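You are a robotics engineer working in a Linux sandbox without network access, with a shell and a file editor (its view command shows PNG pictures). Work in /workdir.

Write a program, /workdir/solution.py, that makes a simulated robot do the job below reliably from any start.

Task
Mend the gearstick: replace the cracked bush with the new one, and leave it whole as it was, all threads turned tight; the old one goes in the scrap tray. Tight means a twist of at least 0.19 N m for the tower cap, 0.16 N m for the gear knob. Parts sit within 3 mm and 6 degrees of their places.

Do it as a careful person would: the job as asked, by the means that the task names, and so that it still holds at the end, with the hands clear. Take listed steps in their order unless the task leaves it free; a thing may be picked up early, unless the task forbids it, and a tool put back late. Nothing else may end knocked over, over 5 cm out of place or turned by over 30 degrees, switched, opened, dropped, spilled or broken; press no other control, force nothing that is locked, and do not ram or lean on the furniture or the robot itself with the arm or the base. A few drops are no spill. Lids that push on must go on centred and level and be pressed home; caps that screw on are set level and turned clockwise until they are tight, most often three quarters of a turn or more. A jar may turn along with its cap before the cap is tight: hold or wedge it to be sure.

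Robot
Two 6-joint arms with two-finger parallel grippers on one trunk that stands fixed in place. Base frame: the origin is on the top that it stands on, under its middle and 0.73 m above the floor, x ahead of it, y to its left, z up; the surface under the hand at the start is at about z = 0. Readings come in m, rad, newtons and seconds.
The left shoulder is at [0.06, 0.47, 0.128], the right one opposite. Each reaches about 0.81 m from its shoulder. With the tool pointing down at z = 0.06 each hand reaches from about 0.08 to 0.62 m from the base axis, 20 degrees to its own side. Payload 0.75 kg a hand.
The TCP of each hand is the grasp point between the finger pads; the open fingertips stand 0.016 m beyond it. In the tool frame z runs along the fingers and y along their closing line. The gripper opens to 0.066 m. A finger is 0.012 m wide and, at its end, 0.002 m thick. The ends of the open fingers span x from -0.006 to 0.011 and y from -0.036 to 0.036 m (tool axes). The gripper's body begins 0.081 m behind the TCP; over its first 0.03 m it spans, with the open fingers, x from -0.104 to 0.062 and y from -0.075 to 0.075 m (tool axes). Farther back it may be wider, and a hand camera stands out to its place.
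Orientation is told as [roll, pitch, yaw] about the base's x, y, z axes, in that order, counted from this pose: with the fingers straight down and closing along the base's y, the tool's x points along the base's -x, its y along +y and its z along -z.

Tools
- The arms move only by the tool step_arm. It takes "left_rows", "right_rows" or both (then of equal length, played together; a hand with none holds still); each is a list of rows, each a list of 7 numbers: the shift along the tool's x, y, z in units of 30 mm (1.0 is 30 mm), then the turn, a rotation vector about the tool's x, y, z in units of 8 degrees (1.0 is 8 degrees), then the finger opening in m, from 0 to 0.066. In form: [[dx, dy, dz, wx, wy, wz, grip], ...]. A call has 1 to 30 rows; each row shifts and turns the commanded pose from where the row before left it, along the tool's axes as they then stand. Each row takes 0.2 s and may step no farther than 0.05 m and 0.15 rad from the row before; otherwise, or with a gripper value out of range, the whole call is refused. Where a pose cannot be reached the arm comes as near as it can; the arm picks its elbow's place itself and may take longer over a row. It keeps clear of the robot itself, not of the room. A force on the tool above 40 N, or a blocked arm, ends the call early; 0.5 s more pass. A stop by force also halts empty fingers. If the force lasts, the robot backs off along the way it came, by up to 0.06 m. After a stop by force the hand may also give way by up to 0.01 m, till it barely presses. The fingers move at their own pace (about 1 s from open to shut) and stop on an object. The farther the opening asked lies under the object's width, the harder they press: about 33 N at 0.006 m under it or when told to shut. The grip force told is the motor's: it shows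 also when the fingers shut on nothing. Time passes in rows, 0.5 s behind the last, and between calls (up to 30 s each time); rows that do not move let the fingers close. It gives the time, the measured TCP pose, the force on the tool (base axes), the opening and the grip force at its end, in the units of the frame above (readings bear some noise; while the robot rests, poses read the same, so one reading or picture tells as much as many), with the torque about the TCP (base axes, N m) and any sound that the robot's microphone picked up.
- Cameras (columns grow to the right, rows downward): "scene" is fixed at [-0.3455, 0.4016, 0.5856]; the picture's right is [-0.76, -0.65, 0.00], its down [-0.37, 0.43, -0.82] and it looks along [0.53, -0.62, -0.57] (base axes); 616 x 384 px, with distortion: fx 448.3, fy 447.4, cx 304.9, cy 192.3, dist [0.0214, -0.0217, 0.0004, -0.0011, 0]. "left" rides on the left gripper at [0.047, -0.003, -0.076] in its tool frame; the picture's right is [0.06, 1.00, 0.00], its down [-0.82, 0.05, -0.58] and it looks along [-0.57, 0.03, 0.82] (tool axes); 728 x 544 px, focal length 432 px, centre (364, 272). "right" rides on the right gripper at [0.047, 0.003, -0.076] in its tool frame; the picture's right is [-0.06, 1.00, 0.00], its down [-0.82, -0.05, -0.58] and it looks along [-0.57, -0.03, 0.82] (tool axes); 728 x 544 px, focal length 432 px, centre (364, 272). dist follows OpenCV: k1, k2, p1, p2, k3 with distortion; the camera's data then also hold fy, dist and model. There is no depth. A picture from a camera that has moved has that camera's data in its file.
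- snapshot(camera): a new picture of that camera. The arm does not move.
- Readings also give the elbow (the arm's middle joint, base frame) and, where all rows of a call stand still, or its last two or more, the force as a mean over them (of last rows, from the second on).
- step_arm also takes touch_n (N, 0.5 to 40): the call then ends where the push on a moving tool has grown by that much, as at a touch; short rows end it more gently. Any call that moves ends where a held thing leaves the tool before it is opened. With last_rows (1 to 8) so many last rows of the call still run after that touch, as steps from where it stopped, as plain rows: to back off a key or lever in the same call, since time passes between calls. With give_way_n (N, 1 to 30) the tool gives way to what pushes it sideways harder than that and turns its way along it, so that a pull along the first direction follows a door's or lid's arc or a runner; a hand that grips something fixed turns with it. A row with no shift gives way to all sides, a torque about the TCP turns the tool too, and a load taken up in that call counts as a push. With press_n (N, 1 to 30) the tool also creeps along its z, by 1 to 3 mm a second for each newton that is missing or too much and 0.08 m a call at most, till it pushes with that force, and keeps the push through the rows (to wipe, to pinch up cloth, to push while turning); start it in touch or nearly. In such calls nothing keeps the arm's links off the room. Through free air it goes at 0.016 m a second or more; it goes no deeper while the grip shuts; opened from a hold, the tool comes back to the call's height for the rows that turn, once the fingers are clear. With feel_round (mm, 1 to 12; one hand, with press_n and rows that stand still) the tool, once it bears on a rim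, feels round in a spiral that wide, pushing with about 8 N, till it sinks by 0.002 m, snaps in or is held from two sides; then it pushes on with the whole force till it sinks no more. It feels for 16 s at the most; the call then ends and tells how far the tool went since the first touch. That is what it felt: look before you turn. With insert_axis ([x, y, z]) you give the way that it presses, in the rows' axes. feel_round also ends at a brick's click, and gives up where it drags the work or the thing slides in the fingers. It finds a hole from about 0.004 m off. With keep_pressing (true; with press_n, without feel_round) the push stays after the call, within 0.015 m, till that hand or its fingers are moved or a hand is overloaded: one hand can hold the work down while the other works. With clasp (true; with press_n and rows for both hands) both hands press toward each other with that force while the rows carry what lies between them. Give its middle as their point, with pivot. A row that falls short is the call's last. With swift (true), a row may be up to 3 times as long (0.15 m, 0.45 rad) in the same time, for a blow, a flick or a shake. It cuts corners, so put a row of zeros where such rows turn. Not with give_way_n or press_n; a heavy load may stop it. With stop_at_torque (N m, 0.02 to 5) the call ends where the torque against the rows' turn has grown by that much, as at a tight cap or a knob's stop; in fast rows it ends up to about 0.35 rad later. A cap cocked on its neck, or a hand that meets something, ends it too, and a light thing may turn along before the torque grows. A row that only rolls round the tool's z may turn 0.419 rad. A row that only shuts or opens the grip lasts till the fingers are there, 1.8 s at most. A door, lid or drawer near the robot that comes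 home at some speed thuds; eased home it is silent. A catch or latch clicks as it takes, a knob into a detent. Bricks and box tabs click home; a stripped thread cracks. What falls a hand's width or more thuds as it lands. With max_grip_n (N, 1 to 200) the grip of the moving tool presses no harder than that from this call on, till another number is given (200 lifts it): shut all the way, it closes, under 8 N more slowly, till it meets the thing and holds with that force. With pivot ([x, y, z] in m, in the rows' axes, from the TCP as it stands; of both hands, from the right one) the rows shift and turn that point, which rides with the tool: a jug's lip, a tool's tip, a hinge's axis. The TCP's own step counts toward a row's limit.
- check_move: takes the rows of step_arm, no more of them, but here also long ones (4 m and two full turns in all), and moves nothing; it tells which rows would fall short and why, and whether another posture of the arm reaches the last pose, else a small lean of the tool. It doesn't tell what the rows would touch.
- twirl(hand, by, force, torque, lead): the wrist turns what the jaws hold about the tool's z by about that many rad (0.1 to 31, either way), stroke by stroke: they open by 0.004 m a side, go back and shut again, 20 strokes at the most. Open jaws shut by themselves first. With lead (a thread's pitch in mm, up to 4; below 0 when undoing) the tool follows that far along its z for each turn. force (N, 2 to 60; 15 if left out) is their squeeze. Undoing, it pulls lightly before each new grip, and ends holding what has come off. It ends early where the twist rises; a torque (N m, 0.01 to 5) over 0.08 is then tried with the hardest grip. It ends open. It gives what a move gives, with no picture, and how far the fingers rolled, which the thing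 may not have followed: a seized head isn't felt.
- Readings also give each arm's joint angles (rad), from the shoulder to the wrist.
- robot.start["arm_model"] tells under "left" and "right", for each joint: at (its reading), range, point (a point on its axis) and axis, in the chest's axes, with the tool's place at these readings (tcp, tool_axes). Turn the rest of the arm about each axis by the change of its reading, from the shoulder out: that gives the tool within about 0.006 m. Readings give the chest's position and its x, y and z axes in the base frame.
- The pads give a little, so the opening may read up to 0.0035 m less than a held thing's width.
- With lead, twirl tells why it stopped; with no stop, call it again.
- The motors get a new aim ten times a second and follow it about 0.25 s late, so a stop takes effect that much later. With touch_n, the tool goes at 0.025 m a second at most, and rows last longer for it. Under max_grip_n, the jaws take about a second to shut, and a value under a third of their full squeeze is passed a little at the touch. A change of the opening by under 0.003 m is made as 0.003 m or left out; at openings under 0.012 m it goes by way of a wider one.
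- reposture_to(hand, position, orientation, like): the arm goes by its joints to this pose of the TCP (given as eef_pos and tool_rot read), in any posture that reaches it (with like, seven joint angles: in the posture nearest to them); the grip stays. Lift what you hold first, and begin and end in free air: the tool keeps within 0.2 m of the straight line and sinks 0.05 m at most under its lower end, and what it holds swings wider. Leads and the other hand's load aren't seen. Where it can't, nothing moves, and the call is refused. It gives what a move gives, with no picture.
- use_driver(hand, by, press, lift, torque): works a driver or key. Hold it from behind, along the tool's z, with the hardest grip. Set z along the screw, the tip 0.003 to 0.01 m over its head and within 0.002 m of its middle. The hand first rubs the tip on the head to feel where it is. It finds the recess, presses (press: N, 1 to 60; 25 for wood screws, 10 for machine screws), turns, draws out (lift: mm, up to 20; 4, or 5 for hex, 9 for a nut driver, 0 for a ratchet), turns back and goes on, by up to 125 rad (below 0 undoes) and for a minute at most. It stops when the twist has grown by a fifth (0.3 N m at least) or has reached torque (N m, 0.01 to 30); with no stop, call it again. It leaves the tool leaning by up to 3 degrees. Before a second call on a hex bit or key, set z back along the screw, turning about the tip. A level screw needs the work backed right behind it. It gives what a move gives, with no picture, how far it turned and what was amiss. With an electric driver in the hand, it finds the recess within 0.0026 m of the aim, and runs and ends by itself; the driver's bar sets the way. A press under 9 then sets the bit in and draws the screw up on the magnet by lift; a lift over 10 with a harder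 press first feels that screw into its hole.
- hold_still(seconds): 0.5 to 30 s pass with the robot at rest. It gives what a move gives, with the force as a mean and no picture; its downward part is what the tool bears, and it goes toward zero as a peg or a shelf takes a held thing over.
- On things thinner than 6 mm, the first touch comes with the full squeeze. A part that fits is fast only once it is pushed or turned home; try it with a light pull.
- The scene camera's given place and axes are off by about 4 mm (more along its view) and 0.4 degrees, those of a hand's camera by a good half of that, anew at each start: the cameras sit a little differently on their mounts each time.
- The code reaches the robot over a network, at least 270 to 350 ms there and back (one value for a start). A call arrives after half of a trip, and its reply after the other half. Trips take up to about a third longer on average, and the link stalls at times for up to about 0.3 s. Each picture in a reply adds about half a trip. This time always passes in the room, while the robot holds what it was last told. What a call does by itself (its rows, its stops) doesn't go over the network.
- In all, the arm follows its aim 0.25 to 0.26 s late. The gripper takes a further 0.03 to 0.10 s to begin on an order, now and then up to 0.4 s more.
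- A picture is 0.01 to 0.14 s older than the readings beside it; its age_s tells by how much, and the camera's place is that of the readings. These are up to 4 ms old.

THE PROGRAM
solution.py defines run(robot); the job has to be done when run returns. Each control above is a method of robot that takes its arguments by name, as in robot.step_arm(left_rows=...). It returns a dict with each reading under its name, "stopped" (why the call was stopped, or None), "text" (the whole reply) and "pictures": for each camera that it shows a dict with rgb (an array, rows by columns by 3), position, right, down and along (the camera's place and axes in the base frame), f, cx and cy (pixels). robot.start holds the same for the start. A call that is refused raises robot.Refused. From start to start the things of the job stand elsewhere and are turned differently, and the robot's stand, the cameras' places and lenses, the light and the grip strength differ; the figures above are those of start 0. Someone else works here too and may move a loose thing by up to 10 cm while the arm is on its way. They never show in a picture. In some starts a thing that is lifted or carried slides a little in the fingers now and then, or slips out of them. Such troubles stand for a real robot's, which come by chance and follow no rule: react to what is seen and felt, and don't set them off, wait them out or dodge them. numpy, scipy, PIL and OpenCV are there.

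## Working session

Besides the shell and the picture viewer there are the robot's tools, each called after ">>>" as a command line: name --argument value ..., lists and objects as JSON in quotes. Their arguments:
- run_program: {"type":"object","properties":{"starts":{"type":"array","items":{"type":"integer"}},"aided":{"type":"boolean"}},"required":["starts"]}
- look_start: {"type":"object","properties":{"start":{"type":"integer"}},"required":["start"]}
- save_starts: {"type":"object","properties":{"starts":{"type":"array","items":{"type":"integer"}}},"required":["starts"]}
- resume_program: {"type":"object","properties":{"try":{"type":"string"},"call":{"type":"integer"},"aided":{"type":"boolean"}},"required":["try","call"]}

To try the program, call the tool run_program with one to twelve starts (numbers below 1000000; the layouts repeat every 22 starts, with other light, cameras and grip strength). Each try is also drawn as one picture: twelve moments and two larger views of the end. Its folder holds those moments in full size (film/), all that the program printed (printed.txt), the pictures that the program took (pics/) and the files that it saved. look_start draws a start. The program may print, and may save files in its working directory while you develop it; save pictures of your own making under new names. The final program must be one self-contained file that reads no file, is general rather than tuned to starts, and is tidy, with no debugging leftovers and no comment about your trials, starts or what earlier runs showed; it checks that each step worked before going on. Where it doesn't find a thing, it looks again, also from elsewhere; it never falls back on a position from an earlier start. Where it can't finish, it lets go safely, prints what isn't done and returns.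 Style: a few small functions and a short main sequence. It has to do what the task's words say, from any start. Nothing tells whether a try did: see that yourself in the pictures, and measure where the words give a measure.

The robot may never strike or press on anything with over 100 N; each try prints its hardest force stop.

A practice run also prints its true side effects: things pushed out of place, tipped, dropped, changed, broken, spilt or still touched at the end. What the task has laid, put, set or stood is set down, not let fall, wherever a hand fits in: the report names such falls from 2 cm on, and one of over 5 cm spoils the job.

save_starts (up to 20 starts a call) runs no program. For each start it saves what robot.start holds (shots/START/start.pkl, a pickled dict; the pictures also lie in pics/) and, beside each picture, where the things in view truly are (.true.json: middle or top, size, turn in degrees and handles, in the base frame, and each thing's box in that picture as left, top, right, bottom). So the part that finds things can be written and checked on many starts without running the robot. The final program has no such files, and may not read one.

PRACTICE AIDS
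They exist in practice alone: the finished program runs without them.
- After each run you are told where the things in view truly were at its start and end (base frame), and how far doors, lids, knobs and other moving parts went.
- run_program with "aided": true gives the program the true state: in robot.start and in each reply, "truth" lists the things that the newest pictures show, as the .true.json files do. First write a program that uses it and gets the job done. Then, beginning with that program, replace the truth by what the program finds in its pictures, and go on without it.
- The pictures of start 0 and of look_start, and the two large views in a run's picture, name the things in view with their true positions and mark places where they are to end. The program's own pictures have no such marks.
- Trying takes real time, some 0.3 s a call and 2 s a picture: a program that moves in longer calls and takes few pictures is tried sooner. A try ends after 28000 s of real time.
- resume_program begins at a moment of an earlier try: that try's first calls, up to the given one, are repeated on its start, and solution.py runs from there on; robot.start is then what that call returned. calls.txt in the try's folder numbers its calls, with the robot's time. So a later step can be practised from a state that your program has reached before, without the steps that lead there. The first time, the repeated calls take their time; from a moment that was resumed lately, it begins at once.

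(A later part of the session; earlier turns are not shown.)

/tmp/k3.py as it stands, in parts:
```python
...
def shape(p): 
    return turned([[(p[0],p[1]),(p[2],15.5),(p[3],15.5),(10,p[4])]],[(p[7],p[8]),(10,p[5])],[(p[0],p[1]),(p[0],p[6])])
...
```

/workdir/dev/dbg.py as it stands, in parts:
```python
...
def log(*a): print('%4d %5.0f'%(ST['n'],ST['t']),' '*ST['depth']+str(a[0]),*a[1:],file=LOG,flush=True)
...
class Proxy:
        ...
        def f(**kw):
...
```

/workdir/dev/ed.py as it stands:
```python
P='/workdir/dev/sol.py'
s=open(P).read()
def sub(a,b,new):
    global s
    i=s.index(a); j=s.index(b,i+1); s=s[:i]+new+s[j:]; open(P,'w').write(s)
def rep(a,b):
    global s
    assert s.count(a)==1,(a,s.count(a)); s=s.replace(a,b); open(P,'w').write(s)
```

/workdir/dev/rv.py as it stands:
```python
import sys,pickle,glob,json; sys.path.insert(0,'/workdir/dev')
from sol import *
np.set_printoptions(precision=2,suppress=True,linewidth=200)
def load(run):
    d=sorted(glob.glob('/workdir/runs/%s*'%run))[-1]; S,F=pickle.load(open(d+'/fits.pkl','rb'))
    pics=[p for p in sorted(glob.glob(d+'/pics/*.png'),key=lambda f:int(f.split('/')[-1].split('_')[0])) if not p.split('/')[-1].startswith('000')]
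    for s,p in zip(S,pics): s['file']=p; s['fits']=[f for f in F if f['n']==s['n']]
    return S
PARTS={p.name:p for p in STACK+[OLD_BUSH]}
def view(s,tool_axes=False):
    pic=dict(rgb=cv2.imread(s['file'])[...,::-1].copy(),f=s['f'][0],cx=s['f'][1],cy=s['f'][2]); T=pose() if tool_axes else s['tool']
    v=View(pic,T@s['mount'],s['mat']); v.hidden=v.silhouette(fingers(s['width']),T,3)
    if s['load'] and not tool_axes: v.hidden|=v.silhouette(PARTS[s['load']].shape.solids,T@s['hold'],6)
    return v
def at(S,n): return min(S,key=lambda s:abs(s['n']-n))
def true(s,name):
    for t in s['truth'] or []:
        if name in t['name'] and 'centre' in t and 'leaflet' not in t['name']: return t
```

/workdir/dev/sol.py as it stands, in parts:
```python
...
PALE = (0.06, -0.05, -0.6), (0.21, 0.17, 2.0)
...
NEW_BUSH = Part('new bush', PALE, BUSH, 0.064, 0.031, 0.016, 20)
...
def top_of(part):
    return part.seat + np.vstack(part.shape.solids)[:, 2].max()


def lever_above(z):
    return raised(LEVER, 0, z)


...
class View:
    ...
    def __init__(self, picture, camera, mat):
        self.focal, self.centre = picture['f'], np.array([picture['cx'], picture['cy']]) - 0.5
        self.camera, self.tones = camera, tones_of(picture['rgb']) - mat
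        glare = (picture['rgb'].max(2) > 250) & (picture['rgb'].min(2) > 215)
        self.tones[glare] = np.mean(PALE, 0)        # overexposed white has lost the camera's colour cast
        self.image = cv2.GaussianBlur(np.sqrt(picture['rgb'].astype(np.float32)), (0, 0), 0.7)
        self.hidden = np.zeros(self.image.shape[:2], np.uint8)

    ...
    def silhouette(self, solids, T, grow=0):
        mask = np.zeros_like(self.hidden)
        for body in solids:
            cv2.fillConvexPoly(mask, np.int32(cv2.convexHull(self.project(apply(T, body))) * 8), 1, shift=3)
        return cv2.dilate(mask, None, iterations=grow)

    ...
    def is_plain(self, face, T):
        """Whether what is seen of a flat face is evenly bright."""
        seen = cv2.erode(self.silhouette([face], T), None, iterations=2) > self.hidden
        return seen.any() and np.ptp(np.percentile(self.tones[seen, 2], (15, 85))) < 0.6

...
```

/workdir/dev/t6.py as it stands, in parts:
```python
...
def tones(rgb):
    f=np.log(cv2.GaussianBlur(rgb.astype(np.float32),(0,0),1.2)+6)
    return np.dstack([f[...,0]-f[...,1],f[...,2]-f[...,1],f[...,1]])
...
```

>>> run_program --starts '[120,121,122,123,124,125,126,127,128,129,130,131]'

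```text
start 120: the program ran to its end; ended at 1492 s after 1027 calls; force stops 0; side effects: none; picture: runs/044_start120/film.png
truly, at the start (base frame, m): gearstick middle [0.13, -0.015, 0.031], turned -90.0 degrees; new bush middle [-0.023, 0.25, 0.019], turned 139.0 degrees; lever gaiter middle [0.13, -0.015, 0.113], turned -90.0 degrees; tower cap middle [0.13, -0.015, 0.077], turned -90.0 degrees; gear knob middle [0.13, -0.015, 0.169], turned -90.0 degrees; scrap tray top [0.119, -0.275, 0.004], turned 78.0 degrees; gearstick leaflet middle [0.486, -0.072, 0.133], turned -87.0 degrees; yellow test lead middle [0.303, -0.48, 0.003]; yellow plug middle [0.459, -0.46, 0.007], turned 90.0 degrees; blue test lead middle [0.303, -0.54, 0.003]; yellow plug middle [0.459, -0.5, 0.007], turned 90.0 degrees; blue plug middle [0.459, -0.52, 0.007], turned 90.0 degrees; scrap tray middle [0.119, -0.275, 0.018], turned -102.0 degrees; blue plug middle [0.459, -0.56, 0.007], turned 90.0 degrees; spare parts board middle [0.037, 0.212, 0.005], turned -78.0 degrees
truly, at the end (base frame, m): gearstick middle [0.132, -0.01, 0.031], turned -87.0 degrees; gear lever rod middle [0.132, -0.01, 0.093], turned -90.0 degrees; lever gaiter middle [0.132, -0.009, 0.113], turned -90.0 degrees; tower cap middle [0.132, -0.01, 0.077], turned 135.0 degrees; gear knob middle [0.132, -0.01, 0.169], turned 24.0 degrees; cracked bush middle [0.131, -0.245, 0.014], turned -96.0 degrees; scrap tray top [0.119, -0.275, 0.004], turned 78.0 degrees; red test lead middle [0.303, 0.45, 0.003]; yellow test lead middle [0.303, -0.48, 0.003]; scrap tray middle [0.119, -0.275, 0.018], turned -102.0 degrees; green test lead middle [0.303, 0.51, 0.003]; red plug middle [0.459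, 0.43, 0.007], turned 90.0 degrees; yellow plug middle [0.459, -0.46, 0.007], turned 90.0 degrees; blue test lead middle [0.303, -0.54, 0.003]; yellow plug middle [0.459, -0.5, 0.007], turned 90.0 degrees; white test lead middle [0.303, 0.57, 0.003]
The gearstick is mended.

start 121: the program ran to its end; ended at 1498 s after 1029 calls; force stops 0; side effects: none; picture: runs/044_start121/film.png
truly, at the start (base frame, m): gearstick middle [0.18, 0.035, 0.031], turned -90.0 degrees; new bush middle [0.045, 0.147, 0.01], turned 35.0 degrees; lever gaiter middle [0.18, 0.035, 0.113], turned -90.0 degrees; tower cap middle [0.18, 0.035, 0.077], turned -90.0 degrees; gear knob middle [0.18, 0.035, 0.169], turned -90.0 degrees; scrap tray top [0.055, -0.24, 0.004], turned 110.0 degrees; spare parts board middle [0.195, 0.254, 0.005], turned -89.0 degrees; gearstick leaflet middle [0.55, 0.048, 0.133], turned -105.0 degrees; scrap tray middle [0.055, -0.24, 0.018], turned -70.0 degrees; yellow test lead middle [0.353, -0.43, 0.003]; yellow plug middle [0.509, -0.41, 0.007], turned 90.0 degrees; blue test lead middle [0.353, -0.49, 0.003]; yellow plug middle [0.509, -0.45, 0.007], turned 90.0 degrees; red test lead middle [0.353, 0.5, 0.003]; blue plug middle [0.509, -0.47, 0.007], turned 90.0 degrees; red plug middle [0.509, 0.48, 0.007], turned 90.0 degrees
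truly, at the end (base frame, m): gearstick middle [0.178, 0.04, 0.031], turned -91.0 degrees; gear lever rod middle [0.178, 0.04, 0.093], turned -93.0 degrees; lever gaiter middle [0.178, 0.04, 0.113], turned -91.0 degrees; tower cap middle [0.178, 0.04, 0.077], turned 38.0 degrees; gear knob middle [0.178, 0.04, 0.169], turned 30.0 degrees; cracked bush middle [0.056, -0.205, 0.014], turned -77.0 degrees; scrap tray top [0.055, -0.24, 0.004], turned 110.0 degrees; yellow test lead middle [0.353, -0.43, 0.003]; spare parts board middle [0.195, 0.254, 0.005], turned -89.0 degrees; blue test lead middle [0.353, -0.49, 0.003]; red test lead middle [0.353, 0.5, 0.003]; yellow plug middle [0.509, -0.41, 0.007], turned 90.0 degrees; green test lead middle [0.353, 0.56, 0.003]; yellow plug middle [0.509, -0.45, 0.007], turned 90.0 degrees; scrap tray middle [0.055, -0.24, 0.018], turned -70.0 degrees; blue plug middle [0.509, -0.47, 0.007], turned 90.0 degrees
Trouble (put on the new bush): the new bush is not on its seat
The gearstick is mended.

start 122: the program ran to its end; ended at 1998 s after 1279 calls; force stops 0; side effects: none; picture: runs/044_start122/film.png
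truly, at the start (base frame, m): gearstick middle [0.13, -0.015, 0.031], turned -90.0 degrees; gear lever rod middle [0.13, -0.015, 0.093], turned -90.0 degrees; new bush middle [0.054, 0.243, 0.019], turned 148.0 degrees; lever gaiter middle [0.13, -0.015, 0.113], turned -90.0 degrees; tower cap middle [0.13, -0.015, 0.077], turned -90.0 degrees; gear knob middle [0.13, -0.015, 0.169], turned -90.0 degrees; scrap tray top [0.153, -0.304, 0.004], turned 129.0 degrees; yellow plug middle [0.459, -0.46, 0.007], turned 90.0 degrees; red plug middle [0.459, 0.47, 0.007], turned 90.0 degrees; yellow plug middle [0.459, -0.5, 0.007], turned 90.0 degrees; green plug middle [0.459, 0.49, 0.007], turned 90.0 degrees; red plug middle [0.459, 0.43, 0.007], turned 90.0 degrees; blue plug middle [0.459, -0.52, 0.007], turned 90.0 degrees; green plug middle [0.459, 0.53, 0.007], turned 90.0 degrees; yellow test lead middle [0.303, -0.48, 0.003]; white plug middle [0.459, 0.55, 0.007], turned 90.0 degrees
truly, at the end (base frame, m): gearstick middle [0.13, -0.015, 0.031], turned -90.0 degrees; gear lever rod middle [0.13, -0.015, 0.093], turned -92.0 degrees; lever gaiter middle [0.13, -0.015, 0.113], turned -90.0 degrees; tower cap middle [0.13, -0.015, 0.077], turned 129.0 degrees; gear knob middle [0.13, -0.015, 0.169], turned 27.0 degrees; cracked bush middle [0.14, -0.273, 0.014], turned -111.0 degrees; scrap tray top [0.153, -0.304, 0.004], turned 129.0 degrees; red test lead middle [0.303, 0.45, 0.003]; scrap tray middle [0.153, -0.304, 0.018], turned -51.0 degrees; yellow test lead middle [0.303, -0.48, 0.003]; spare parts board middle [0.137, 0.239, 0.005], turned -89.0 degrees; green test lead middle [0.303, 0.51, 0.003]; red plug middle [0.459, 0.43, 0.007], turned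 90.0 degrees; red plug middle [0.459, 0.47, 0.007], turned 90.0 degrees; yellow plug middle [0.459, -0.46, 0.007], turned 90.0 degrees; blue test lead middle [0.303, -0.54, 0.003]
Trouble (put on the new bush): the new bush is not to be seen
Trouble (put on the new bush): the new bush is not to be seen
Trouble (put on the new bush): the new bush is not on its seat
Trouble (put on the new bush): the new bush is not to be seen
The gearstick is mended.

start 123: the program ran to its end; ended at 1437 s after 1049 calls; force stops 0; side effects: none; picture: runs/044_start123/film.png
truly, at the start (base frame, m): gearstick middle [0.13, -0.015, 0.031], turned -90.0 degrees; gear lever rod middle [0.13, -0.015, 0.093], turned -90.0 degrees; new bush middle [0.086, 0.247, 0.019], turned 1.0 degrees; lever gaiter middle [0.13, -0.015, 0.113], turned -90.0 degrees; tower cap middle [0.13, -0.015, 0.077], turned -90.0 degrees; gear knob middle [0.13, -0.015, 0.169], turned -90.0 degrees; scrap tray top [0.167, -0.27, 0.004], turned 121.0 degrees; gearstick leaflet middle [0.485, -0.015, 0.133], turned -108.0 degrees; yellow plug middle [0.459, -0.46, 0.007], turned 90.0 degrees; yellow plug middle [0.459, -0.5, 0.007], turned 90.0 degrees; blue plug middle [0.459, -0.52, 0.007], turned 90.0 degrees; yellow test lead middle [0.303, -0.48, 0.003]; blue plug middle [0.459, -0.56, 0.007], turned 90.0 degrees; blue test lead middle [0.303, -0.54, 0.003]; scrap tray middle [0.167, -0.27, 0.018], turned -59.0 degrees; spare parts board middle [0.066, 0.226, 0.005], turned -122.0 degrees
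truly, at the end (base frame, m): gearstick middle [0.129, -0.01, 0.031], turned -90.0 degrees; gear lever rod middle [0.129, -0.01, 0.093], turned -92.0 degrees; lever gaiter middle [0.129, -0.01, 0.113], turned -95.0 degrees; tower cap middle [0.129, -0.01, 0.077], turned 45.0 degrees; gear knob middle [0.129, -0.01, 0.169], turned 25.0 degrees; cracked bush middle [0.165, -0.25, 0.014], turned -114.0 degrees; scrap tray top [0.167, -0.27, 0.004], turned 121.0 degrees; red test lead middle [0.303, 0.45, 0.003]; scrap tray middle [0.167, -0.27, 0.018], turned -59.0 degrees; yellow test lead middle [0.303, -0.48, 0.003]; green test lead middle [0.303, 0.51, 0.003]; red plug middle [0.459, 0.43, 0.007], turned 90.0 degrees; red plug middle [0.459, 0.47, 0.007], turned 90.0 degrees; yellow plug middle [0.459, -0.46, 0.007], turned 90.0 degrees; blue test lead middle [0.303, -0.54, 0.003]; green plug middle [0.459, 0.49, 0.007], turned 90.0 degrees
Trouble (put on the new bush): the new bush is not on its seat
The gearstick is mended.

start 124: the program ran to its end; ended at 1693 s after 1098 calls; force stops 0; side effects: none; picture: runs/044_start124/film.png
truly, at the start (base frame, m): gearstick middle [0.18, 0.035, 0.031], turned -90.0 degrees; gear lever rod middle [0.18, 0.035, 0.093], turned -90.0 degrees; new bush middle [0.115, 0.246, 0.019], turned 53.0 degrees; lever gaiter middle [0.18, 0.035, 0.113], turned -90.0 degrees; tower cap middle [0.18, 0.035, 0.077], turned -90.0 degrees; gear knob middle [0.18, 0.035, 0.169], turned -90.0 degrees; scrap tray top [0.167, -0.182, 0.004], turned 53.0 degrees; gearstick leaflet middle [0.538, 0.133, 0.133], turned -91.0 degrees; scrap tray middle [0.167, -0.182, 0.018], turned -127.0 degrees; spare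 parts board middle [0.086, 0.25, 0.005], turned -74.0 degrees; yellow test lead middle [0.353, -0.43, 0.003]; yellow plug middle [0.509, -0.41, 0.007], turned 90.0 degrees; blue test lead middle [0.353, -0.49, 0.003]; yellow plug middle [0.509, -0.45, 0.007], turned 90.0 degrees; red test lead middle [0.353, 0.5, 0.003]; blue plug middle [0.509, -0.47, 0.007], turned 90.0 degrees
truly, at the end (base frame, m): gearstick middle [0.18, 0.044, 0.031], turned -88.0 degrees; gear lever rod middle [0.18, 0.044, 0.093], turned -90.0 degrees; lever gaiter middle [0.179, 0.044, 0.113], turned -79.0 degrees; tower cap middle [0.18, 0.044, 0.077], turned 11.0 degrees; gear knob middle [0.18, 0.044, 0.169], turned 19.0 degrees; cracked bush middle [0.186, -0.167, 0.014], turned -108.0 degrees; scrap tray top [0.167, -0.182, 0.004], turned 53.0 degrees; yellow test lead middle [0.353, -0.43, 0.003]; blue test lead middle [0.353, -0.49, 0.003]; red test lead middle [0.353, 0.5, 0.003]; scrap tray middle [0.167, -0.182, 0.018], turned -127.0 degrees; spare parts board middle [0.086, 0.25, 0.005], turned -74.0 degrees; yellow plug middle [0.509, -0.41, 0.007], turned 90.0 degrees; green test lead middle [0.353, 0.56, 0.003]; yellow plug middle [0.509, -0.45, 0.007], turned 90.0 degrees; gearstick leaflet middle [0.538, 0.133, 0.133], turned -91.0 degrees
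Trouble (put on the gear knob): stopped in row 3 (left hand): the held thing left the tool; the commanded pose is now the measured one
Trouble (put on the gear knob): the left hand did not get where it was sent
The gearstick is mended.

start 125: the program ran to its end; ended at 1468 s after 1007 calls; force stops 0; side effects: none; picture: runs/044_start125/film.png
truly, at the start (base frame, m): gearstick middle [0.18, 0.035, 0.031], turned -90.0 degrees; gear lever rod middle [0.18, 0.035, 0.093], turned -90.0 degrees; new bush middle [0.108, 0.23, 0.019], turned -143.0 degrees; lever gaiter middle [0.18, 0.035, 0.113], turned -90.0 degrees; tower cap middle [0.18, 0.035, 0.077], turned -90.0 degrees; gear knob middle [0.18, 0.035, 0.169], turned -90.0 degrees; scrap tray top [0.129, -0.215, 0.004], turned 97.0 degrees; gearstick leaflet middle [0.541, 0.11, 0.133], turned -78.0 degrees; scrap tray middle [0.129, -0.215, 0.018], turned -83.0 degrees; spare parts board middle [0.117, 0.251, 0.005], turned -90.0 degrees; yellow test lead middle [0.353, -0.43, 0.003]; yellow plug middle [0.509, -0.41, 0.007], turned 90.0 degrees; blue test lead middle [0.353, -0.49, 0.003]; yellow plug middle [0.509, -0.45, 0.007], turned 90.0 degrees
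truly, at the end (base frame, m): gearstick middle [0.184, 0.042, 0.031], turned -85.0 degrees; gear lever rod middle [0.184, 0.042, 0.093], turned -87.0 degrees; lever gaiter middle [0.183, 0.043, 0.113], turned -84.0 degrees; tower cap middle [0.184, 0.042, 0.077], turned 135.0 degrees; gear knob middle [0.184, 0.042, 0.169], turned -27.0 degrees; cracked bush middle [0.128, -0.191, 0.014], turned -86.0 degrees; scrap tray top [0.129, -0.215, 0.004], turned 97.0 degrees; yellow test lead middle [0.353, -0.43, 0.003]; blue test lead middle [0.353, -0.49, 0.003]; scrap tray middle [0.129, -0.215, 0.018], turned -83.0 degrees; spare parts board middle [0.117, 0.251, 0.005], turned -90.0 degrees; yellow plug middle [0.509, -0.41, 0.007], turned 90.0 degrees; yellow plug middle [0.509, -0.45, 0.007], turned 90.0 degrees; blue plug middle [0.509, -0.47, 0.007], turned 90.0 degrees; blue plug middle [0.509, -0.51, 0.007], turned 90.0 degrees; gearstick leaflet middle [0.541, 0.11, 0.133], turned -78.0 degrees
The gearstick is mended.

start 126: the program ran to its end; ended at 1343 s after 933 calls; force stops 0; side effects: none; picture: runs/044_start126/film.png
truly, at the start (base frame, m): gearstick middle [0.13, -0.015, 0.031], turned -90.0 degrees; gear lever rod middle [0.13, -0.015, 0.093], turned -90.0 degrees; new bush middle [0.142, 0.161, 0.019], turned -159.0 degrees; lever gaiter middle [0.13, -0.015, 0.113], turned -90.0 degrees; tower cap middle [0.13, -0.015, 0.077], turned -90.0 degrees; gear knob middle [0.13, -0.015, 0.169], turned -90.0 degrees; scrap tray top [0.162, -0.195, 0.004], turned 101.0 degrees; gearstick leaflet middle [0.504, 0.042, 0.133], turned -107.0 degrees; scrap tray middle [0.162, -0.195, 0.018], turned -79.0 degrees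; spare parts board middle [0.07, 0.226, 0.005], turned -64.0 degrees; yellow test lead middle [0.303, -0.48, 0.003]
truly, at the end (base frame, m): gearstick middle [0.131, -0.012, 0.031], turned -89.0 degrees; gear lever rod middle [0.131, -0.012, 0.093], turned -91.0 degrees; lever gaiter middle [0.131, -0.013, 0.113], turned -92.0 degrees; tower cap middle [0.131, -0.012, 0.077], turned 127.0 degrees; gear knob middle [0.131, -0.012, 0.169], turned 24.0 degrees; cracked bush middle [0.153, -0.173, 0.014], turned -92.0 degrees; scrap tray top [0.162, -0.195, 0.004], turned 101.0 degrees; red test lead middle [0.303, 0.45, 0.003]; yellow test lead middle [0.303, -0.48, 0.003]; green test lead middle [0.303, 0.51, 0.003]; scrap tray middle [0.162, -0.195, 0.018], turned -79.0 degrees; red plug middle [0.459, 0.43, 0.007], turned 90.0 degrees; yellow plug middle [0.459, -0.46, 0.007], turned 90.0 degrees; red plug middle [0.459, 0.47, 0.007], turned 90.0 degrees; blue test lead middle [0.303, -0.54, 0.003]; green plug middle [0.459, 0.49, 0.007], turned 90.0 degrees
The gearstick is mended.

start 127: the program ran to its end; ended at 1360 s after 948 calls; force stops 0; side effects: none; picture: runs/044_start127/film.png
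truly, at the start (base frame, m): gearstick middle [0.18, 0.035, 0.031], turned -90.0 degrees; new bush middle [0.136, 0.225, 0.019], turned -45.0 degrees; lever gaiter middle [0.18, 0.035, 0.113], turned -90.0 degrees; tower cap middle [0.18, 0.035, 0.077], turned -90.0 degrees; gear knob middle [0.18, 0.035, 0.169], turned -90.0 degrees; scrap tray top [0.187, -0.178, 0.004], turned 62.0 degrees; scrap tray middle [0.187, -0.178, 0.018], turned -118.0 degrees; spare parts board middle [0.212, 0.264, 0.005], turned -114.0 degrees; gearstick leaflet middle [0.544, 0.071, 0.133], turned -111.0 degrees; yellow test lead middle [0.353, -0.43, 0.003]; yellow plug middle [0.509, -0.41, 0.007], turned 90.0 degrees; red test lead middle [0.353, 0.5, 0.003]; yellow plug middle [0.509, -0.45, 0.007], turned 90.0 degrees; blue test lead middle [0.353, -0.49, 0.003]
truly, at the end (base frame, m): gearstick middle [0.18, 0.035, 0.031], turned -90.0 degrees; gear lever rod middle [0.18, 0.035, 0.093], turned -92.0 degrees; lever gaiter middle [0.179, 0.035, 0.113], turned -93.0 degrees; tower cap middle [0.18, 0.035, 0.077], turned 115.0 degrees; gear knob middle [0.18, 0.035, 0.169], turned 30.0 degrees; cracked bush middle [0.2, -0.167, 0.014], turned -107.0 degrees; scrap tray top [0.187, -0.178, 0.004], turned 62.0 degrees; spare parts board middle [0.211, 0.264, 0.005], turned -114.0 degrees; yellow test lead middle [0.353, -0.43, 0.003]; blue test lead middle [0.353, -0.49, 0.003]; scrap tray middle [0.187, -0.178, 0.018], turned -118.0 degrees; red test lead middle [0.353, 0.5, 0.003]; yellow plug middle [0.509, -0.41, 0.007], turned 90.0 degrees; green test lead middle [0.353, 0.56, 0.003]; yellow plug middle [0.509, -0.45, 0.007], turned 90.0 degrees; blue plug middle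 [0.509, -0.47, 0.007], turned 90.0 degrees
Trouble (put on the tower cap): the tower cap has slid in the fingers
The gearstick is mended.

start 128: the program ran to its end; ended at 1254 s after 924 calls; force stops 0; side effects: none; picture: runs/044_start128/film.png
truly, at the start (base frame, m): gearstick middle [0.18, 0.035, 0.031], turned -90.0 degrees; new bush middle [0.164, 0.25, 0.019], turned -163.0 degrees; lever gaiter middle [0.18, 0.035, 0.113], turned -90.0 degrees; tower cap middle [0.18, 0.035, 0.077], turned -90.0 degrees; gear knob middle [0.18, 0.035, 0.169], turned -90.0 degrees; gearstick leaflet middle [0.53, 0.084, 0.133], turned -72.0 degrees; spare parts board middle [0.216, 0.276, 0.005], turned -60.0 degrees; yellow test lead middle [0.353, -0.43, 0.003]; yellow plug middle [0.509, -0.41, 0.007], turned 90.0 degrees; yellow plug middle [0.509, -0.45, 0.007], turned 90.0 degrees; scrap tray middle [0.081, -0.245, 0.018], turned -90.0 degrees; blue test lead middle [0.353, -0.49, 0.003]; blue plug middle [0.509, -0.47, 0.007], turned 90.0 degrees; blue plug middle [0.509, -0.51, 0.007], turned 90.0 degrees; red test lead middle [0.353, 0.5, 0.003]; red plug middle [0.509, 0.48, 0.007], turned 90.0 degrees
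truly, at the end (base frame, m): gearstick middle [0.18, 0.037, 0.031], turned -90.0 degrees; gear lever rod middle [0.18, 0.037, 0.093], turned -92.0 degrees; lever gaiter middle [0.18, 0.037, 0.113], turned -89.0 degrees; tower cap middle [0.18, 0.037, 0.077], turned 126.0 degrees; gear knob middle [0.18, 0.037, 0.169], turned 174.0 degrees; cracked bush middle [0.093, -0.213, 0.014], turned -75.0 degrees; scrap tray top [0.081, -0.245, 0.004], turned 90.0 degrees; spare parts board middle [0.217, 0.276, 0.005], turned -60.0 degrees; yellow test lead middle [0.353, -0.43, 0.003]; blue test lead middle [0.353, -0.49, 0.003]; red test lead middle [0.353, 0.5, 0.003]; scrap tray middle [0.081, -0.245, 0.018], turned -90.0 degrees; yellow plug middle [0.509, -0.41, 0.007], turned 90.0 degrees; green test lead middle [0.353, 0.56, 0.003]; yellow plug middle [0.509, -0.45, 0.007], turned 90.0 degrees; red plug middle [0.509, 0.48, 0.007], turned 90.0 degrees
The gearstick is mended.

start 129: the program ran to its end; ended at 1590 s after 1071 calls; force stops 0; side effects: none; picture: runs/044_start129/film.png
truly, at the start (base frame, m): gearstick middle [0.13, -0.015, 0.031], turned -90.0 degrees; new bush middle [0.019, 0.123, 0.016], turned 79.0 degrees; lever gaiter middle [0.13, -0.015, 0.113], turned -90.0 degrees; tower cap middle [0.13, -0.015, 0.077], turned -90.0 degrees; gear knob middle [0.13, -0.015, 0.169], turned -90.0 degrees; scrap tray top [0.025, -0.211, 0.004], turned 88.0 degrees; yellow plug middle [0.459, -0.46, 0.007], turned 90.0 degrees; yellow plug middle [0.459, -0.5, 0.007], turned 90.0 degrees; gearstick leaflet middle [0.503, 0.071, 0.133], turned -87.0 degrees; blue plug middle [0.459, -0.52, 0.007], turned 90.0 degrees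; yellow test lead middle [0.303, -0.48, 0.003]; blue plug middle [0.459, -0.56, 0.007], turned 90.0 degrees; blue test lead middle [0.303, -0.54, 0.003]; spare parts board middle [0.094, 0.236, 0.005], turned -81.0 degrees; scrap tray middle [0.025, -0.211, 0.018], turned -92.0 degrees
truly, at the end (base frame, m): gearstick middle [0.13, -0.013, 0.031], turned -89.0 degrees; gear lever rod middle [0.13, -0.013, 0.093], turned -91.0 degrees; lever gaiter middle [0.13, -0.013, 0.113], turned -107.0 degrees; tower cap middle [0.13, -0.013, 0.077], turned 127.0 degrees; gear knob middle [0.13, -0.013, 0.169], turned 26.0 degrees; cracked bush middle [0.025, -0.18, 0.014], turned -81.0 degrees; scrap tray top [0.025, -0.211, 0.004], turned 88.0 degrees; red test lead middle [0.303, 0.45, 0.003]; yellow test lead middle [0.303, -0.48, 0.003]; green test lead middle [0.303, 0.51, 0.003]; red plug middle [0.459, 0.43, 0.007], turned 90.0 degrees; red plug middle [0.459, 0.47, 0.007], turned 90.0 degrees; yellow plug middle [0.459, -0.46, 0.007], turned 90.0 degrees; spare parts board middle [0.095, 0.237, 0.005], turned -81.0 degrees; blue test lead middle [0.303, -0.54, 0.003]; green plug middle [0.459, 0.49, 0.007], turned 90.0 degrees
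Trouble (put on the spring): the spring is not as it was seen
Trouble (put on the gaiter): stopped in row 3 (left hand): the held thing left the tool; the commanded pose is now the measured one
The gearstick is mended.

start 130: the program ran to its end; ended at 1359 s after 974 calls; force stops 0; side effects: none; picture: runs/044_start130/film.png
truly, at the start (base frame, m): gearstick middle [0.13, -0.015, 0.031], turned -90.0 degrees; gear lever rod middle [0.13, -0.015, 0.093], turned -90.0 degrees; new bush middle [0.114, 0.227, 0.019], turned 158.0 degrees; lever gaiter middle [0.13, -0.015, 0.113], turned -90.0 degrees; tower cap middle [0.13, -0.015, 0.077], turned -90.0 degrees; gear knob middle [0.13, -0.015, 0.169], turned -90.0 degrees; scrap tray top [0.099, -0.231, 0.004], turned 62.0 degrees; red plug middle [0.459, 0.47, 0.007], turned 90.0 degrees; green plug middle [0.459, 0.49, 0.007], turned 90.0 degrees; red plug middle [0.459, 0.43, 0.007], turned 90.0 degrees; green plug middle [0.459, 0.53, 0.007], turned 90.0 degrees; white plug middle [0.459, 0.55, 0.007], turned 90.0 degrees; red test lead middle [0.303, 0.45, 0.003]; green test lead middle [0.303, 0.51, 0.003]; yellow test lead middle [0.303, -0.48, 0.003]; white plug middle [0.459, 0.59, 0.007], turned 90.0 degrees
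truly, at the end (base frame, m): gearstick middle [0.129, -0.013, 0.031], turned -91.0 degrees; gear lever rod middle [0.129, -0.013, 0.093], turned -93.0 degrees; lever gaiter middle [0.129, -0.013, 0.113], turned -89.0 degrees; tower cap middle [0.129, -0.013, 0.077], turned 130.0 degrees; gear knob middle [0.129, -0.013, 0.169], turned -53.0 degrees; cracked bush middle [0.108, -0.207, 0.014], turned -96.0 degrees; scrap tray top [0.099, -0.231, 0.004], turned 62.0 degrees; red test lead middle [0.303, 0.45, 0.003]; yellow test lead middle [0.303, -0.48, 0.003]; yellow plug middle [0.459, -0.46, 0.007], turned 90.0 degrees; scrap tray middle [0.099, -0.231, 0.018], turned -118.0 degrees; blue test lead middle [0.303, -0.54, 0.003]; yellow plug middle [0.459, -0.5, 0.007], turned 90.0 degrees; spare parts board middle [0.069, 0.244, 0.005], turned -93.0 degrees; blue plug middle [0.459, -0.52, 0.007], turned 90.0 degrees; gearstick leaflet middle [0.487, -0.057, 0.133], turned -71.0 degrees
The gearstick is mended.

start 131: the program ran to its end; ended at 1307 s after 903 calls; force stops 0; side effects: none; picture: runs/044_start131/film.png
truly, at the start (base frame, m): gearstick middle [0.18, 0.035, 0.031], turned -90.0 degrees; new bush middle [0.177, 0.195, 0.019], turned -112.0 degrees; lever gaiter middle [0.18, 0.035, 0.113], turned -90.0 degrees; tower cap middle [0.18, 0.035, 0.077], turned -90.0 degrees; gear knob middle [0.18, 0.035, 0.169], turned -90.0 degrees; scrap tray top [0.198, -0.151, 0.004], turned 80.0 degrees; scrap tray middle [0.198, -0.151, 0.018], turned -100.0 degrees; gearstick leaflet middle [0.528, -0.04, 0.133], turned -92.0 degrees; spare parts board middle [0.128, 0.261, 0.005], turned -87.0 degrees; yellow test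 lead middle [0.353, -0.43, 0.003]; yellow plug middle [0.509, -0.41, 0.007], turned 90.0 degrees; blue test lead middle [0.353, -0.49, 0.003]; yellow plug middle [0.509, -0.45, 0.007], turned 90.0 degrees; blue plug middle [0.509, -0.47, 0.007], turned 90.0 degrees; red test lead middle [0.353, 0.5, 0.003]
truly, at the end (base frame, m): gearstick middle [0.179, 0.039, 0.031], turned -89.0 degrees; gear lever rod middle [0.18, 0.039, 0.093], turned -91.0 degrees; lever gaiter middle [0.179, 0.039, 0.113], turned -86.0 degrees; tower cap middle [0.179, 0.039, 0.077], turned 136.0 degrees; gear knob middle [0.18, 0.039, 0.169], turned 27.0 degrees; cracked bush middle [0.202, -0.145, 0.014], turned -106.0 degrees; scrap tray top [0.198, -0.151, 0.004], turned 80.0 degrees; yellow test lead middle [0.353, -0.43, 0.003]; blue test lead middle [0.353, -0.49, 0.003]; spare parts board middle [0.128, 0.261, 0.005], turned -87.0 degrees; red test lead middle [0.353, 0.5, 0.003]; scrap tray middle [0.198, -0.151, 0.018], turned -100.0 degrees; yellow plug middle [0.509, -0.41, 0.007], turned 90.0 degrees; green test lead middle [0.353, 0.56, 0.003]; yellow plug middle [0.509, -0.45, 0.007], turned 90.0 degrees; blue plug middle [0.509, -0.47, 0.007], turned 90.0 degrees
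The gearstick is mended.
```

```bash
cd /workdir; for s in 121 122 123; do grep -A9 "lower_onto_lever new bush" runs/044_start$s/log.txt | sed -E 's/, /,/g; s/  */ /g; s/ skew\[[^]]*\]//' | grep -E "check_hold|touch_down|stir|height_on" | cut -c1-190; echo; done; grep -E "find_part new|MISHAP" runs/044_start122/log.txt | sed -E 's/  */ /g' | grep -v "None $" | cut -c1-150
```

```text
 372 592 check_hold [-1.2 0.1 16.1] tilt1.1 sc0.93 c0.88 l p[179.0 35.7 209.0] w30.4 Fz3 Mz0.02 q7 0.03 
 394 621 touch_down 6 to 66 l p[177.4 34.8 85.6] w30.6 Fz12 Mz-0.11 q7 0.02 | 92.8/4 88.3/2 87.1/9 86.6/7 85.6/12
 395 626 stir l p[177.0 34.1 84.7] w30.4 Fz6 Mz0.07 q7 0.03
 401 633 height_on_lever new bush 6.3 sc0.66 c1.00 
 471 739 check_hold [-1.7 0.1 15.2] tilt1.0 sc0.92 c0.86 l p[178.9 37.6 206.8] w30.4 Fz3 Mz-0.05 q7 0.03 
 491 766 touch_down 5 to 65 l p[178.0 35.9 86.2] w30.4 Fz11 Mz0.08 q7 0.02 | 91.6/4 89.3/4 86.6/7 86.5/6 86.2/11
 492 771 stir l p[177.0 34.6 78.0] w30.4 Fz-0 Mz0.09 q7 0.01
 498 778 height_on_lever new bush -2.1 sc0.75 c0.96 

 424 664 check_hold [-0.9 -0.1 14.6] tilt-1.5 sc0.81 c0.87 l p[132.2 -8.9 204.8] w30.4 Fz5 Mz0.07 q7 -0.06 
 444 691 touch_down 8 to 65 l p[132.9 -8.7 85.7] w30.4 Fz13 Mz0.13 q7 -0.07 | 90.0/3 87.0/4 86.7/7 86.0/10 85.7/13
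 445 696 stir l p[132.9 -8.5 84.8] w30.5 Fz8 Mz0.07 q7 -0.07
 452 705 height_on_lever new bush 4.5 sc0.59 c0.92 
 660 1102 check_hold [0.1 -0.1 15.2] tilt0.8 sc0.93 c0.88 l p[134.5 -9.8 208.1] w30.5 Fz0 Mz0.09 q7 -0.05 
 682 1131 touch_down 6 to 65 l p[133.9 -9.2 79.0] w30.5 Fz10 Mz-0.11 q7 -0.06 | 90.2/2 87.9/2 84.4/8 81.0/6 79.1/5 79.0/10
 683 1136 stir l p[134.1 -9.8 78.4] w30.5 Fz8 Mz0.07 q7 -0.05
 691 1147 height_on_lever new bush None sc0.64 c0.88 

 387 578 check_hold [-1.8 -0.0 15.3] tilt-2.0 sc0.76 c0.92 l p[127.2 -13.6 206.3] w30.6 Fz4 Mz-0.06 q7 -0.04 
 409 606 touch_down 5 to 65 l p[124.7 -15.7 83.7] w30.6 Fz10 Mz0.04 q7 -0.04 | 92.4/3 89.8/4 87.2/5 86.4/7 84.8/8 84.6/5(1,2) 83.7/10(1,2)
 410 610 stir l p[124.9 -14.2 83.5] w30.4 Fz8 Mz-0.01 q7 -0.04
 493 726 check_hold [-0.1 0.0 18.7] tilt-1.7 sc0.78 c0.91 l p[125.4 -15.0 206.8] w30.1 Fz5 Mz0.09 q7 -0.04 
 514 753 touch_down 6 to 69 l p[125.3 -16.6 81.9] w30.1 Fz10 Mz-0.15 q7 -0.04 | 95.3/2 91.8/3 90.0/5 89.2/7 84.2/4 82.4/7 81.9/10
 515 757 stir l p[125.3 -16.3 81.9] w30.1 Fz3 Mz0.00 q7 -0.04
 521 765 height_on_lever new bush -1.3 sc0.61 c0.93 

 367 573 find_part new bush [55.0 246.3 21.6] ax[2.2 -0.5 87.7] 
 373 584 find_part new bush [54.5 250.4 22.0] ax[3.7 -0.3 86.3] 
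 376 587 find_part new bush [56.1 250.9 21.7] ax[-1.0 -1.1 88.5] 
 402 631 find_part new bush [189.0 259.5 21.2] ax[-2.2 4.2 85.3] 
 407 638 find_part new bush [189.0 260.0 21.2] ax[-0.7 0.1 89.3] 
 410 641 find_part new bush [189.6 260.2 21.5] ax[-0.7 0.2 89.3] 
 517 845 MISHAP the new bush is not to be seen
 580 982 MISHAP the new bush is not to be seen
 634 1060 MISHAP the new bush is not on its seat
 641 1070 find_part new bush [286.6 233.2 13.8] ax[-1.6 0.7 88.2] 
 646 1078 find_part new bush [289.3 232.5 12.5] ax[-0.6 0.2 89.4] 
 649 1082 find_part new bush [289.5 232.7 12.5] ax[-0.6 0.3 89.3] 
 756 1288 MISHAP the new bush is not to be seen
```

```bash
cd /workdir; for d in runs/043* runs/044*; do grep -A9 "lower_onto_lever new bush" $d/log.txt | sed -E 's/, /,/g; s/  */ /g' | grep -E "touch_down|stir|height_on" | sed -E 's/.*touch_down.*p\[[^ ]* [^ ]* ([^ ]*)\].*/td \1/; s/.*stir l p\[[^ ]* [^ ]* ([^ ]*)\] w[^ ]* (Fz[^ ]*).*/stir \1 \2/; s/.*height_on_lever new bush/h/' | tr '\n' ' '; echo $d; done
```

```text
td 82.2 stir 81.9 Fz4 h -1.3 sc0.76 c0.95  runs/043_start110
td 79.3 stir 79.1 Fz8 h -1.4 sc0.74 c0.98  runs/043_start111
td 78.4 stir 77.9 Fz6 h -1.6 sc0.68 c1.00  runs/043_start112
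td 79.1 stir 79.0 Fz9 h -1.7 sc0.69 c0.99  runs/043_start113
td 83.5 stir 83.5 Fz6 h -1.5 sc0.69 c0.95  runs/043_start114
td 78.7 stir 78.5 Fz3 h -2.0 sc0.68 c0.98  runs/043_start115
td 84.5 stir 84.6 Fz4 h -1.4 sc0.75 c0.94  runs/043_start116
td 80.7 stir 80.3 Fz4 h 0.4 sc0.72 c0.93  runs/043_start117
td 79.4 stir 79.1 Fz4 h -2.7 sc0.74 c0.98  runs/043_start118
td 87.7 stir 80.0 Fz1 h -1.8 sc0.75 c0.93  runs/043_start119
runs/043_start120
td 79.1 stir 79.0 Fz4 h -1.2 sc0.74 c0.92  runs/044_start120
td 85.6 stir 84.7 Fz6 h 6.3 sc0.66 c1.00  td 86.2 stir 78.0 Fz-0 h -2.1 sc0.75 c0.96  runs/044_start121
td 85.7 stir 84.8 Fz8 h 4.5 sc0.59 c0.92  td 79.0 stir 78.4 Fz8 h None sc0.64 c0.88  runs/044_start122
td 83.7 stir 83.5 Fz8 td 81.9 stir 81.9 Fz3 h -1.3 sc0.61 c0.93  runs/044_start123
td 86.4 stir 78.9 Fz2 h -0.9 sc0.75 c0.97  runs/044_start124
td 78.9 stir 78.8 Fz5 h -1.7 sc0.73 c0.96  runs/044_start125
td 83.8 stir 83.8 Fz8 h -0.4 sc0.71 c0.92  runs/044_start126
td 80.0 stir 79.7 Fz4 h -1.6 sc0.73 c0.97  runs/044_start127
td 78.7 stir 78.1 Fz8 h -1.8 sc0.73 c0.98  runs/044_start128
td 78.7 stir 78.7 Fz7 h -0.6 sc0.75 c1.00  runs/044_start129
td 79.4 stir 79.4 Fz4 h -1.5 sc0.72 c0.99  runs/044_start130
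td 81.0 stir 80.7 Fz6 h -2.0 sc0.76 c0.98  runs/044_start131
```

```bash
cd /workdir; grep -E "is_plain|height_on_lever new" runs/044_start122/log.txt | sed -E 's/  */ /g' | tr '\n' ';'; echo; for d in runs/03[78]* runs/04*; do grep -E "is_plain" $d/log.txt | awk '{printf "%s ", $NF}'; echo -n "| "; done; dev/V 044_start122 396 452 691 759 -z 130 -c 4 -s 1.4 -N
```

```text
 361 561 is_plain 0.92; 361 561 height_on_lever new bush None sc0.56 c0.55 ; 452 705 is_plain 0.58; 452 705 height_on_lever new bush 4.5 sc0.59 c0.92 ; 458 714 is_plain 0.63; 458 714 height_on_lever new bush None sc0.57 c0.91 ; 521 852 is_plain 0.63; 521 852 height_on_lever new bush None sc0.60 c0.90 ; 584 990 is_plain 0.60; 584 990 height_on_lever new bush 4.6 sc0.56 c0.91 ; 588 994 is_plain 0.66; 588 994 height_on_lever new bush None sc0.64 c0.89 ; 594 1004 is_plain 0.59; 594 1004 height_on_lever new bush 4.1 sc0.58 c0.92 ; 638 1066 is_plain 1.32; 638 1066 height_on_lever new bush None sc0.53 c0.65 ; 691 1147 is_plain 0.69; 691 1147 height_on_lever new bush None sc0.64 c0.88 ; 697 1156 is_plain 0.61; 697 1156 height_on_lever new bush None sc0.58 c0.90 ; 760 1295 is_plain 0.59; 760 1295 height_on_lever new bush -1.0 sc0.58 c0.90 ; 764 1300 is_plain 0.51; 764 1300 height_on_lever new bush -0.8 sc0.54 c0.92 ;
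0.98 0.41 | 0.87 0.31 | 0.87 0.25 0.29 0.85 0.33 | 0.93 0.39 | 0.89 0.30 | 0.91 0.91 0.25 | 0.87 0.28 | 0.86 0.28 | 1.01 0.27 | 0.97 0.26 0.25 0.90 0.28 | 0.87 0.87 0.52 | 0.94 0.49 0.19 0.86 0.47 | 0.81 0.43 | 0.93 0.96 0.49 | | 0.95 0.43 | 0.84 0.42 | 0.94 0.90 0.38 | 0.87 0.84 0.25 | 0.96 0.42 | 0.86 0.32 | 0.91 0.38 | 0.89 0.25 | 0.88 0.27 | 0.88 0.38 | 0.84 0.26 | 0.88 0.27 | 0.86 0.91 0.38 | 0.93 0.32 | 0.91 0.47 | 0.91 0.29 | | 0.94 0.26 | 0.88 0.29 0.29 0.90 0.27 | 0.92 0.58 0.63 0.63 0.60 0.66 0.59 1.32 0.69 0.61 0.59 0.51 | 0.96 0.41 0.33 0.95 0.40 | 0.91 0.30 | 0.87 0.29 | 0.96 0.30 | 0.89 0.28 | 0.94 0.25 | 0.98 0.37 | 0.89 0.32 | 0.98 0.37 | 
```

View /workdir/pics/m.png

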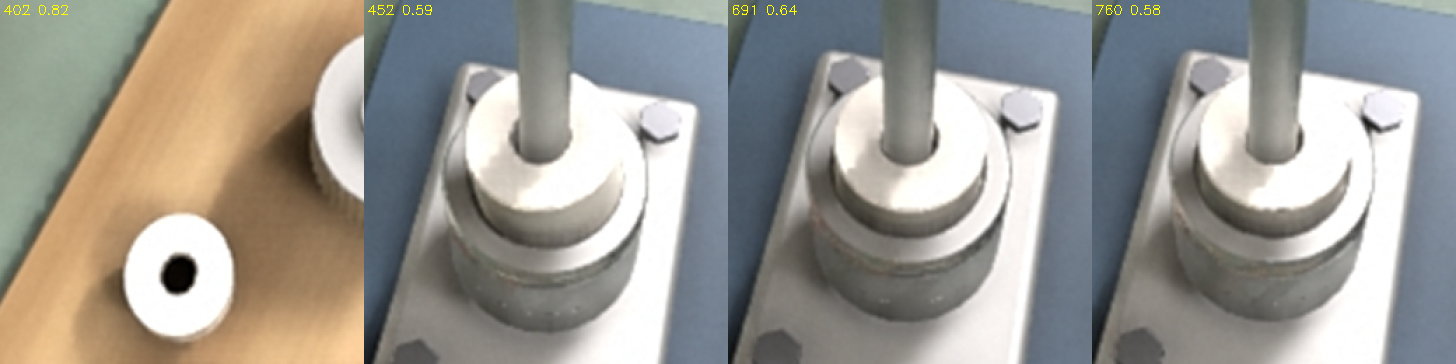

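```bash
cd /workdir/dev; PYTHONPATH=. python3 - <<'E'
from ed import *
rep("self.tones[glare] = np.mean(PALE, 0)        # over","self.tones[glare, :2] = np.mean(PALE, 0)[:2]        # over")
rep("(15, 85))) < 0.6","(15, 85))) < 0.65")
E
cat > /tmp/p1.py <<'E'
import sys,os; sys.path.insert(0,'/workdir/dev')
from rv import *
A=[];B=[]
for d in sorted(glob.glob('/workdir/runs/04[34]*')):
    S=load(os.path.basename(d))
    for l in open(d+'/log.txt'):
        if 'is_plain' in l:
            n=int(l.split()[0]); s=at(S,n); v=view(s); f=[f for f in s['fits'] if 'final' in f][-1]; v.camera=f['camera']
            v.hidden |= v.silhouette(lever_above(top_of(NEW_BUSH)).solids, s['gear'], 2)
            seen=cv2.erode(v.silhouette([NEW_BUSH.shape.tops[0]],f['T']),None,iterations=2)>v.hidden
            (A if float(l.split()[-1])>0.75 else B).append(round(float(np.ptp(np.percentile(v.tones[seen,2],(15,85)))),2))
print(sorted(A)); print(sorted(B))
E
python3 /tmp/p1.py
cat > /workdir/solution.py <<'E'
import numpy as np
def run(robot):
    def show(tag, r):
        print(tag, np.round(np.array(r['left_eef_pos'])*1e3,1), r['left_ft_force'], r['left_width'], r['clock'], r['stopped'])
    show('start', robot.start)
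    r = robot.step_arm(left_rows=[[0]*7]*3, press_n=8, feel_round=7)
    show('felt', r); print(r['text'][:420])
    r = robot.step_arm(left_rows=[[0]*6+[0.05]])
    r = robot.step_arm(left_rows=[[0,0,-1,0,0,0,0.05]]*4)
    robot.snapshot(camera='left')
E
```

```text
[0.86, 0.86, 0.87, 0.87, 0.88, 0.88, 0.88, 0.88, 0.88, 0.89, 0.89, 0.9, 0.91, 0.91, 0.92, 0.92, 0.92, 0.93, 0.93, 0.95, 0.96, 0.96, 0.96, 0.98, 0.99, 1.0]
[0.13, 0.19, 0.19, 0.19, 0.19, 0.22, 0.22, 0.23, 0.24, 0.25, 0.25, 0.26, 0.26, 0.27, 0.28, 0.28, 0.28, 0.29, 0.29, 0.29, 0.29, 0.29, 0.3, 0.3, 0.31, 0.31, 0.32, 0.33, 0.34, 0.36, 0.38, 0.38, 0.39, 0.39, 0.41]
```

>>> resume_program --try "044_start121" --call 394

```text
start 121: the program ran to its end; ended at 632 s after 4 calls; force stops 0; side effects: none; picture: runs/045_start121/film.png
truly, at the start (base frame, m): gearstick middle [0.18, 0.035, 0.031], turned -90.0 degrees; new bush middle [0.045, 0.147, 0.01], turned 35.0 degrees; lever gaiter middle [0.18, 0.035, 0.113], turned -90.0 degrees; tower cap middle [0.18, 0.035, 0.077], turned -90.0 degrees; gear knob middle [0.18, 0.035, 0.169], turned -90.0 degrees; scrap tray top [0.055, -0.24, 0.004], turned 110.0 degrees; spare parts board middle [0.195, 0.254, 0.005], turned -89.0 degrees; gearstick leaflet middle [0.55, 0.048, 0.133], turned -105.0 degrees; scrap tray middle [0.055, -0.24, 0.018], turned -70.0 degrees; yellow test lead middle [0.353, -0.43, 0.003]; yellow plug middle [0.509, -0.41, 0.007], turned 90.0 degrees; blue test lead middle [0.353, -0.49, 0.003]; yellow plug middle [0.509, -0.45, 0.007], turned 90.0 degrees; red test lead middle [0.353, 0.5, 0.003]; blue plug middle [0.509, -0.47, 0.007], turned 90.0 degrees; red plug middle [0.509, 0.48, 0.007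], turned 90.0 degrees
truly, at the end (base frame, m): gearstick middle [0.181, 0.036, 0.031], turned -89.0 degrees; gear lever rod middle [0.181, 0.037, 0.093], turned -89.0 degrees; new bush middle [0.181, 0.036, 0.064], turned 6.0 degrees; lever gaiter middle [0.181, 0.217, 0.028], turned -74.0 degrees; tower cap middle [0.248, 0.214, 0.032], turned 21.0 degrees; gear knob middle [0.291, 0.087, 0.019], turned -116.0 degrees; cracked bush middle [0.056, -0.205, 0.014], turned -77.0 degrees; scrap tray top [0.055, -0.24, 0.004], turned 110.0 degrees; yellow test lead middle [0.353, -0.43, 0.003]; spare parts board middle [0.195, 0.254, 0.005], turned -89.0 degrees; blue test lead middle [0.353, -0.49, 0.003]; yellow plug middle [0.509, -0.41, 0.007], turned 90.0 degrees; scrap tray middle [0.055, -0.24, 0.018], turned -70.0 degrees; blue plug middle [0.509, -0.47, 0.007], turned 90.0 degrees; blue plug middle [0.509, -0.51, 0.007], turned 90.0 degrees; gearstick leaflet middle [0.55, 0.048, 0.133], turned -105.0 degrees
start [177.6  34.5  93.1] [-1.6, -5.2, 12.1] 0.0306 620.8 None
felt [177.5  32.7  85.4] [1.5, -4.9, 3.9] 0.0304 628.0 stopped in row 3 (left hand): it sank and bears again, or is held from two sides; the commanded pose is now the measured one
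clock: 628.0
left_eef_pos: [0.1775, 0.0327, 0.0854]
left_tool_rot: [-0.028, -0.016, -1.263]
left_ft_force: [1.5, -4.9, 3.9]
left_mean force: [-2.15, -2.37, 9.96]
left_moment: [0.15, 0.12, -0.02]
left_width: 0.0304
left_finger_force: 17.6
left_joint angles: [1.297, 0.379, 0.0, 1.531, 0.03, 1.216, 0.021]
left_elbow: [0.1048, 0.31, 0.3851]
right_eef_pos: [0.2913, -0.3285, 0.2418]
right_tool_rot: [0.026, -0.002, 0.559]
r
```

```bash
cd /workdir; sed -i "s/; print(r\['text'\]\[:420\])//" solution.py; grep -B1 " stir " runs/044_start128/log.txt runs/044_start123/log.txt | cut -c1-90
```

```text
runs/044_start128/log.txt- 393   577   touch_down 6 to 65 l p[174.8 38.9 78.7] w30.4 Fz9 M
runs/044_start128/log.txt: 394   582   stir l p[175.1 38.5 78.1] w30.4 Fz8 Mz-0.01 q7 -0.0
--
runs/044_start123/log.txt- 409   606   touch_down 5 to 65 l p[124.7 -15.7 83.7] w30.6 Fz10
runs/044_start123/log.txt: 410   610   stir l p[124.9 -14.2 83.5] w30.4 Fz8 Mz-0.01 q7 -0.
--
runs/044_start123/log.txt- 514   753   touch_down 6 to 69 l p[125.3 -16.6 81.9] w30.1 Fz10
runs/044_start123/log.txt: 515   757   stir l p[125.3 -16.3 81.9] w30.1 Fz3 Mz0.00 q7 -0.0
```

>>> resume_program --try "044_start122" --call 444

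```text
start 122: the program ran to its end; ended at 713 s after 4 calls; force stops 0; side effects: none; picture: runs/046_start122/film.png
truly, at the start (base frame, m): gearstick middle [0.13, -0.015, 0.031], turned -90.0 degrees; gear lever rod middle [0.13, -0.015, 0.093], turned -90.0 degrees; new bush middle [0.054, 0.243, 0.019], turned 148.0 degrees; lever gaiter middle [0.13, -0.015, 0.113], turned -90.0 degrees; tower cap middle [0.13, -0.015, 0.077], turned -90.0 degrees; gear knob middle [0.13, -0.015, 0.169], turned -90.0 degrees; scrap tray top [0.153, -0.304, 0.004], turned 129.0 degrees; yellow plug middle [0.459, -0.46, 0.007], turned 90.0 degrees; red plug middle [0.459, 0.47, 0.007], turned 90.0 degrees; yellow plug middle [0.459, -0.5, 0.007], turned 90.0 degrees; green plug middle [0.459, 0.49, 0.007], turned 90.0 degrees; red plug middle [0.459, 0.43, 0.007], turned 90.0 degrees; blue plug middle [0.459, -0.52, 0.007], turned 90.0 degrees; green plug middle [0.459, 0.53, 0.007], turned 90.0 degrees; yellow test lead middle [0.303, -0.48, 0.003]; white plug middle [0.459, 0.55, 0.007], turned 90.0 degrees
truly, at the end (base frame, m): gearstick middle [0.13, -0.015, 0.031], turned -90.0 degrees; gear lever rod middle [0.13, -0.015, 0.093], turned -90.0 degrees; new bush middle [0.13, -0.015, 0.07], turned -131.0 degrees; lever gaiter middle [0.27, 0.098, 0.019], turned -114.0 degrees; tower cap middle [0.149, 0.19, 0.032], turned -27.0 degrees; gear knob middle [0.237, 0.04, 0.019], turned -111.0 degrees; cracked bush middle [0.14, -0.273, 0.014], turned -111.0 degrees; scrap tray top [0.153, -0.304, 0.004], turned 129.0 degrees; scrap tray middle [0.153, -0.304, 0.018], turned -51.0 degrees; yellow test lead middle [0.303, -0.48,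 0.003]; spare parts board middle [0.137, 0.239, 0.005], turned -89.0 degrees; yellow plug middle [0.459, -0.46, 0.007], turned 90.0 degrees; blue test lead middle [0.303, -0.54, 0.003]; gearstick leaflet middle [0.496, -0.123, 0.133], turned -88.0 degrees; yellow plug middle [0.459, -0.5, 0.007], turned 90.0 degrees; blue plug middle [0.459, -0.52, 0.007], turned 90.0 degrees
start [132.8  -8.8  86.1] [0.5, -2.6, 12.6] 0.0304 691.2 None
felt [134.1 -11.2  81.2] [-1.9, -0.8, 8.6] 0.0305 708.4 None
```

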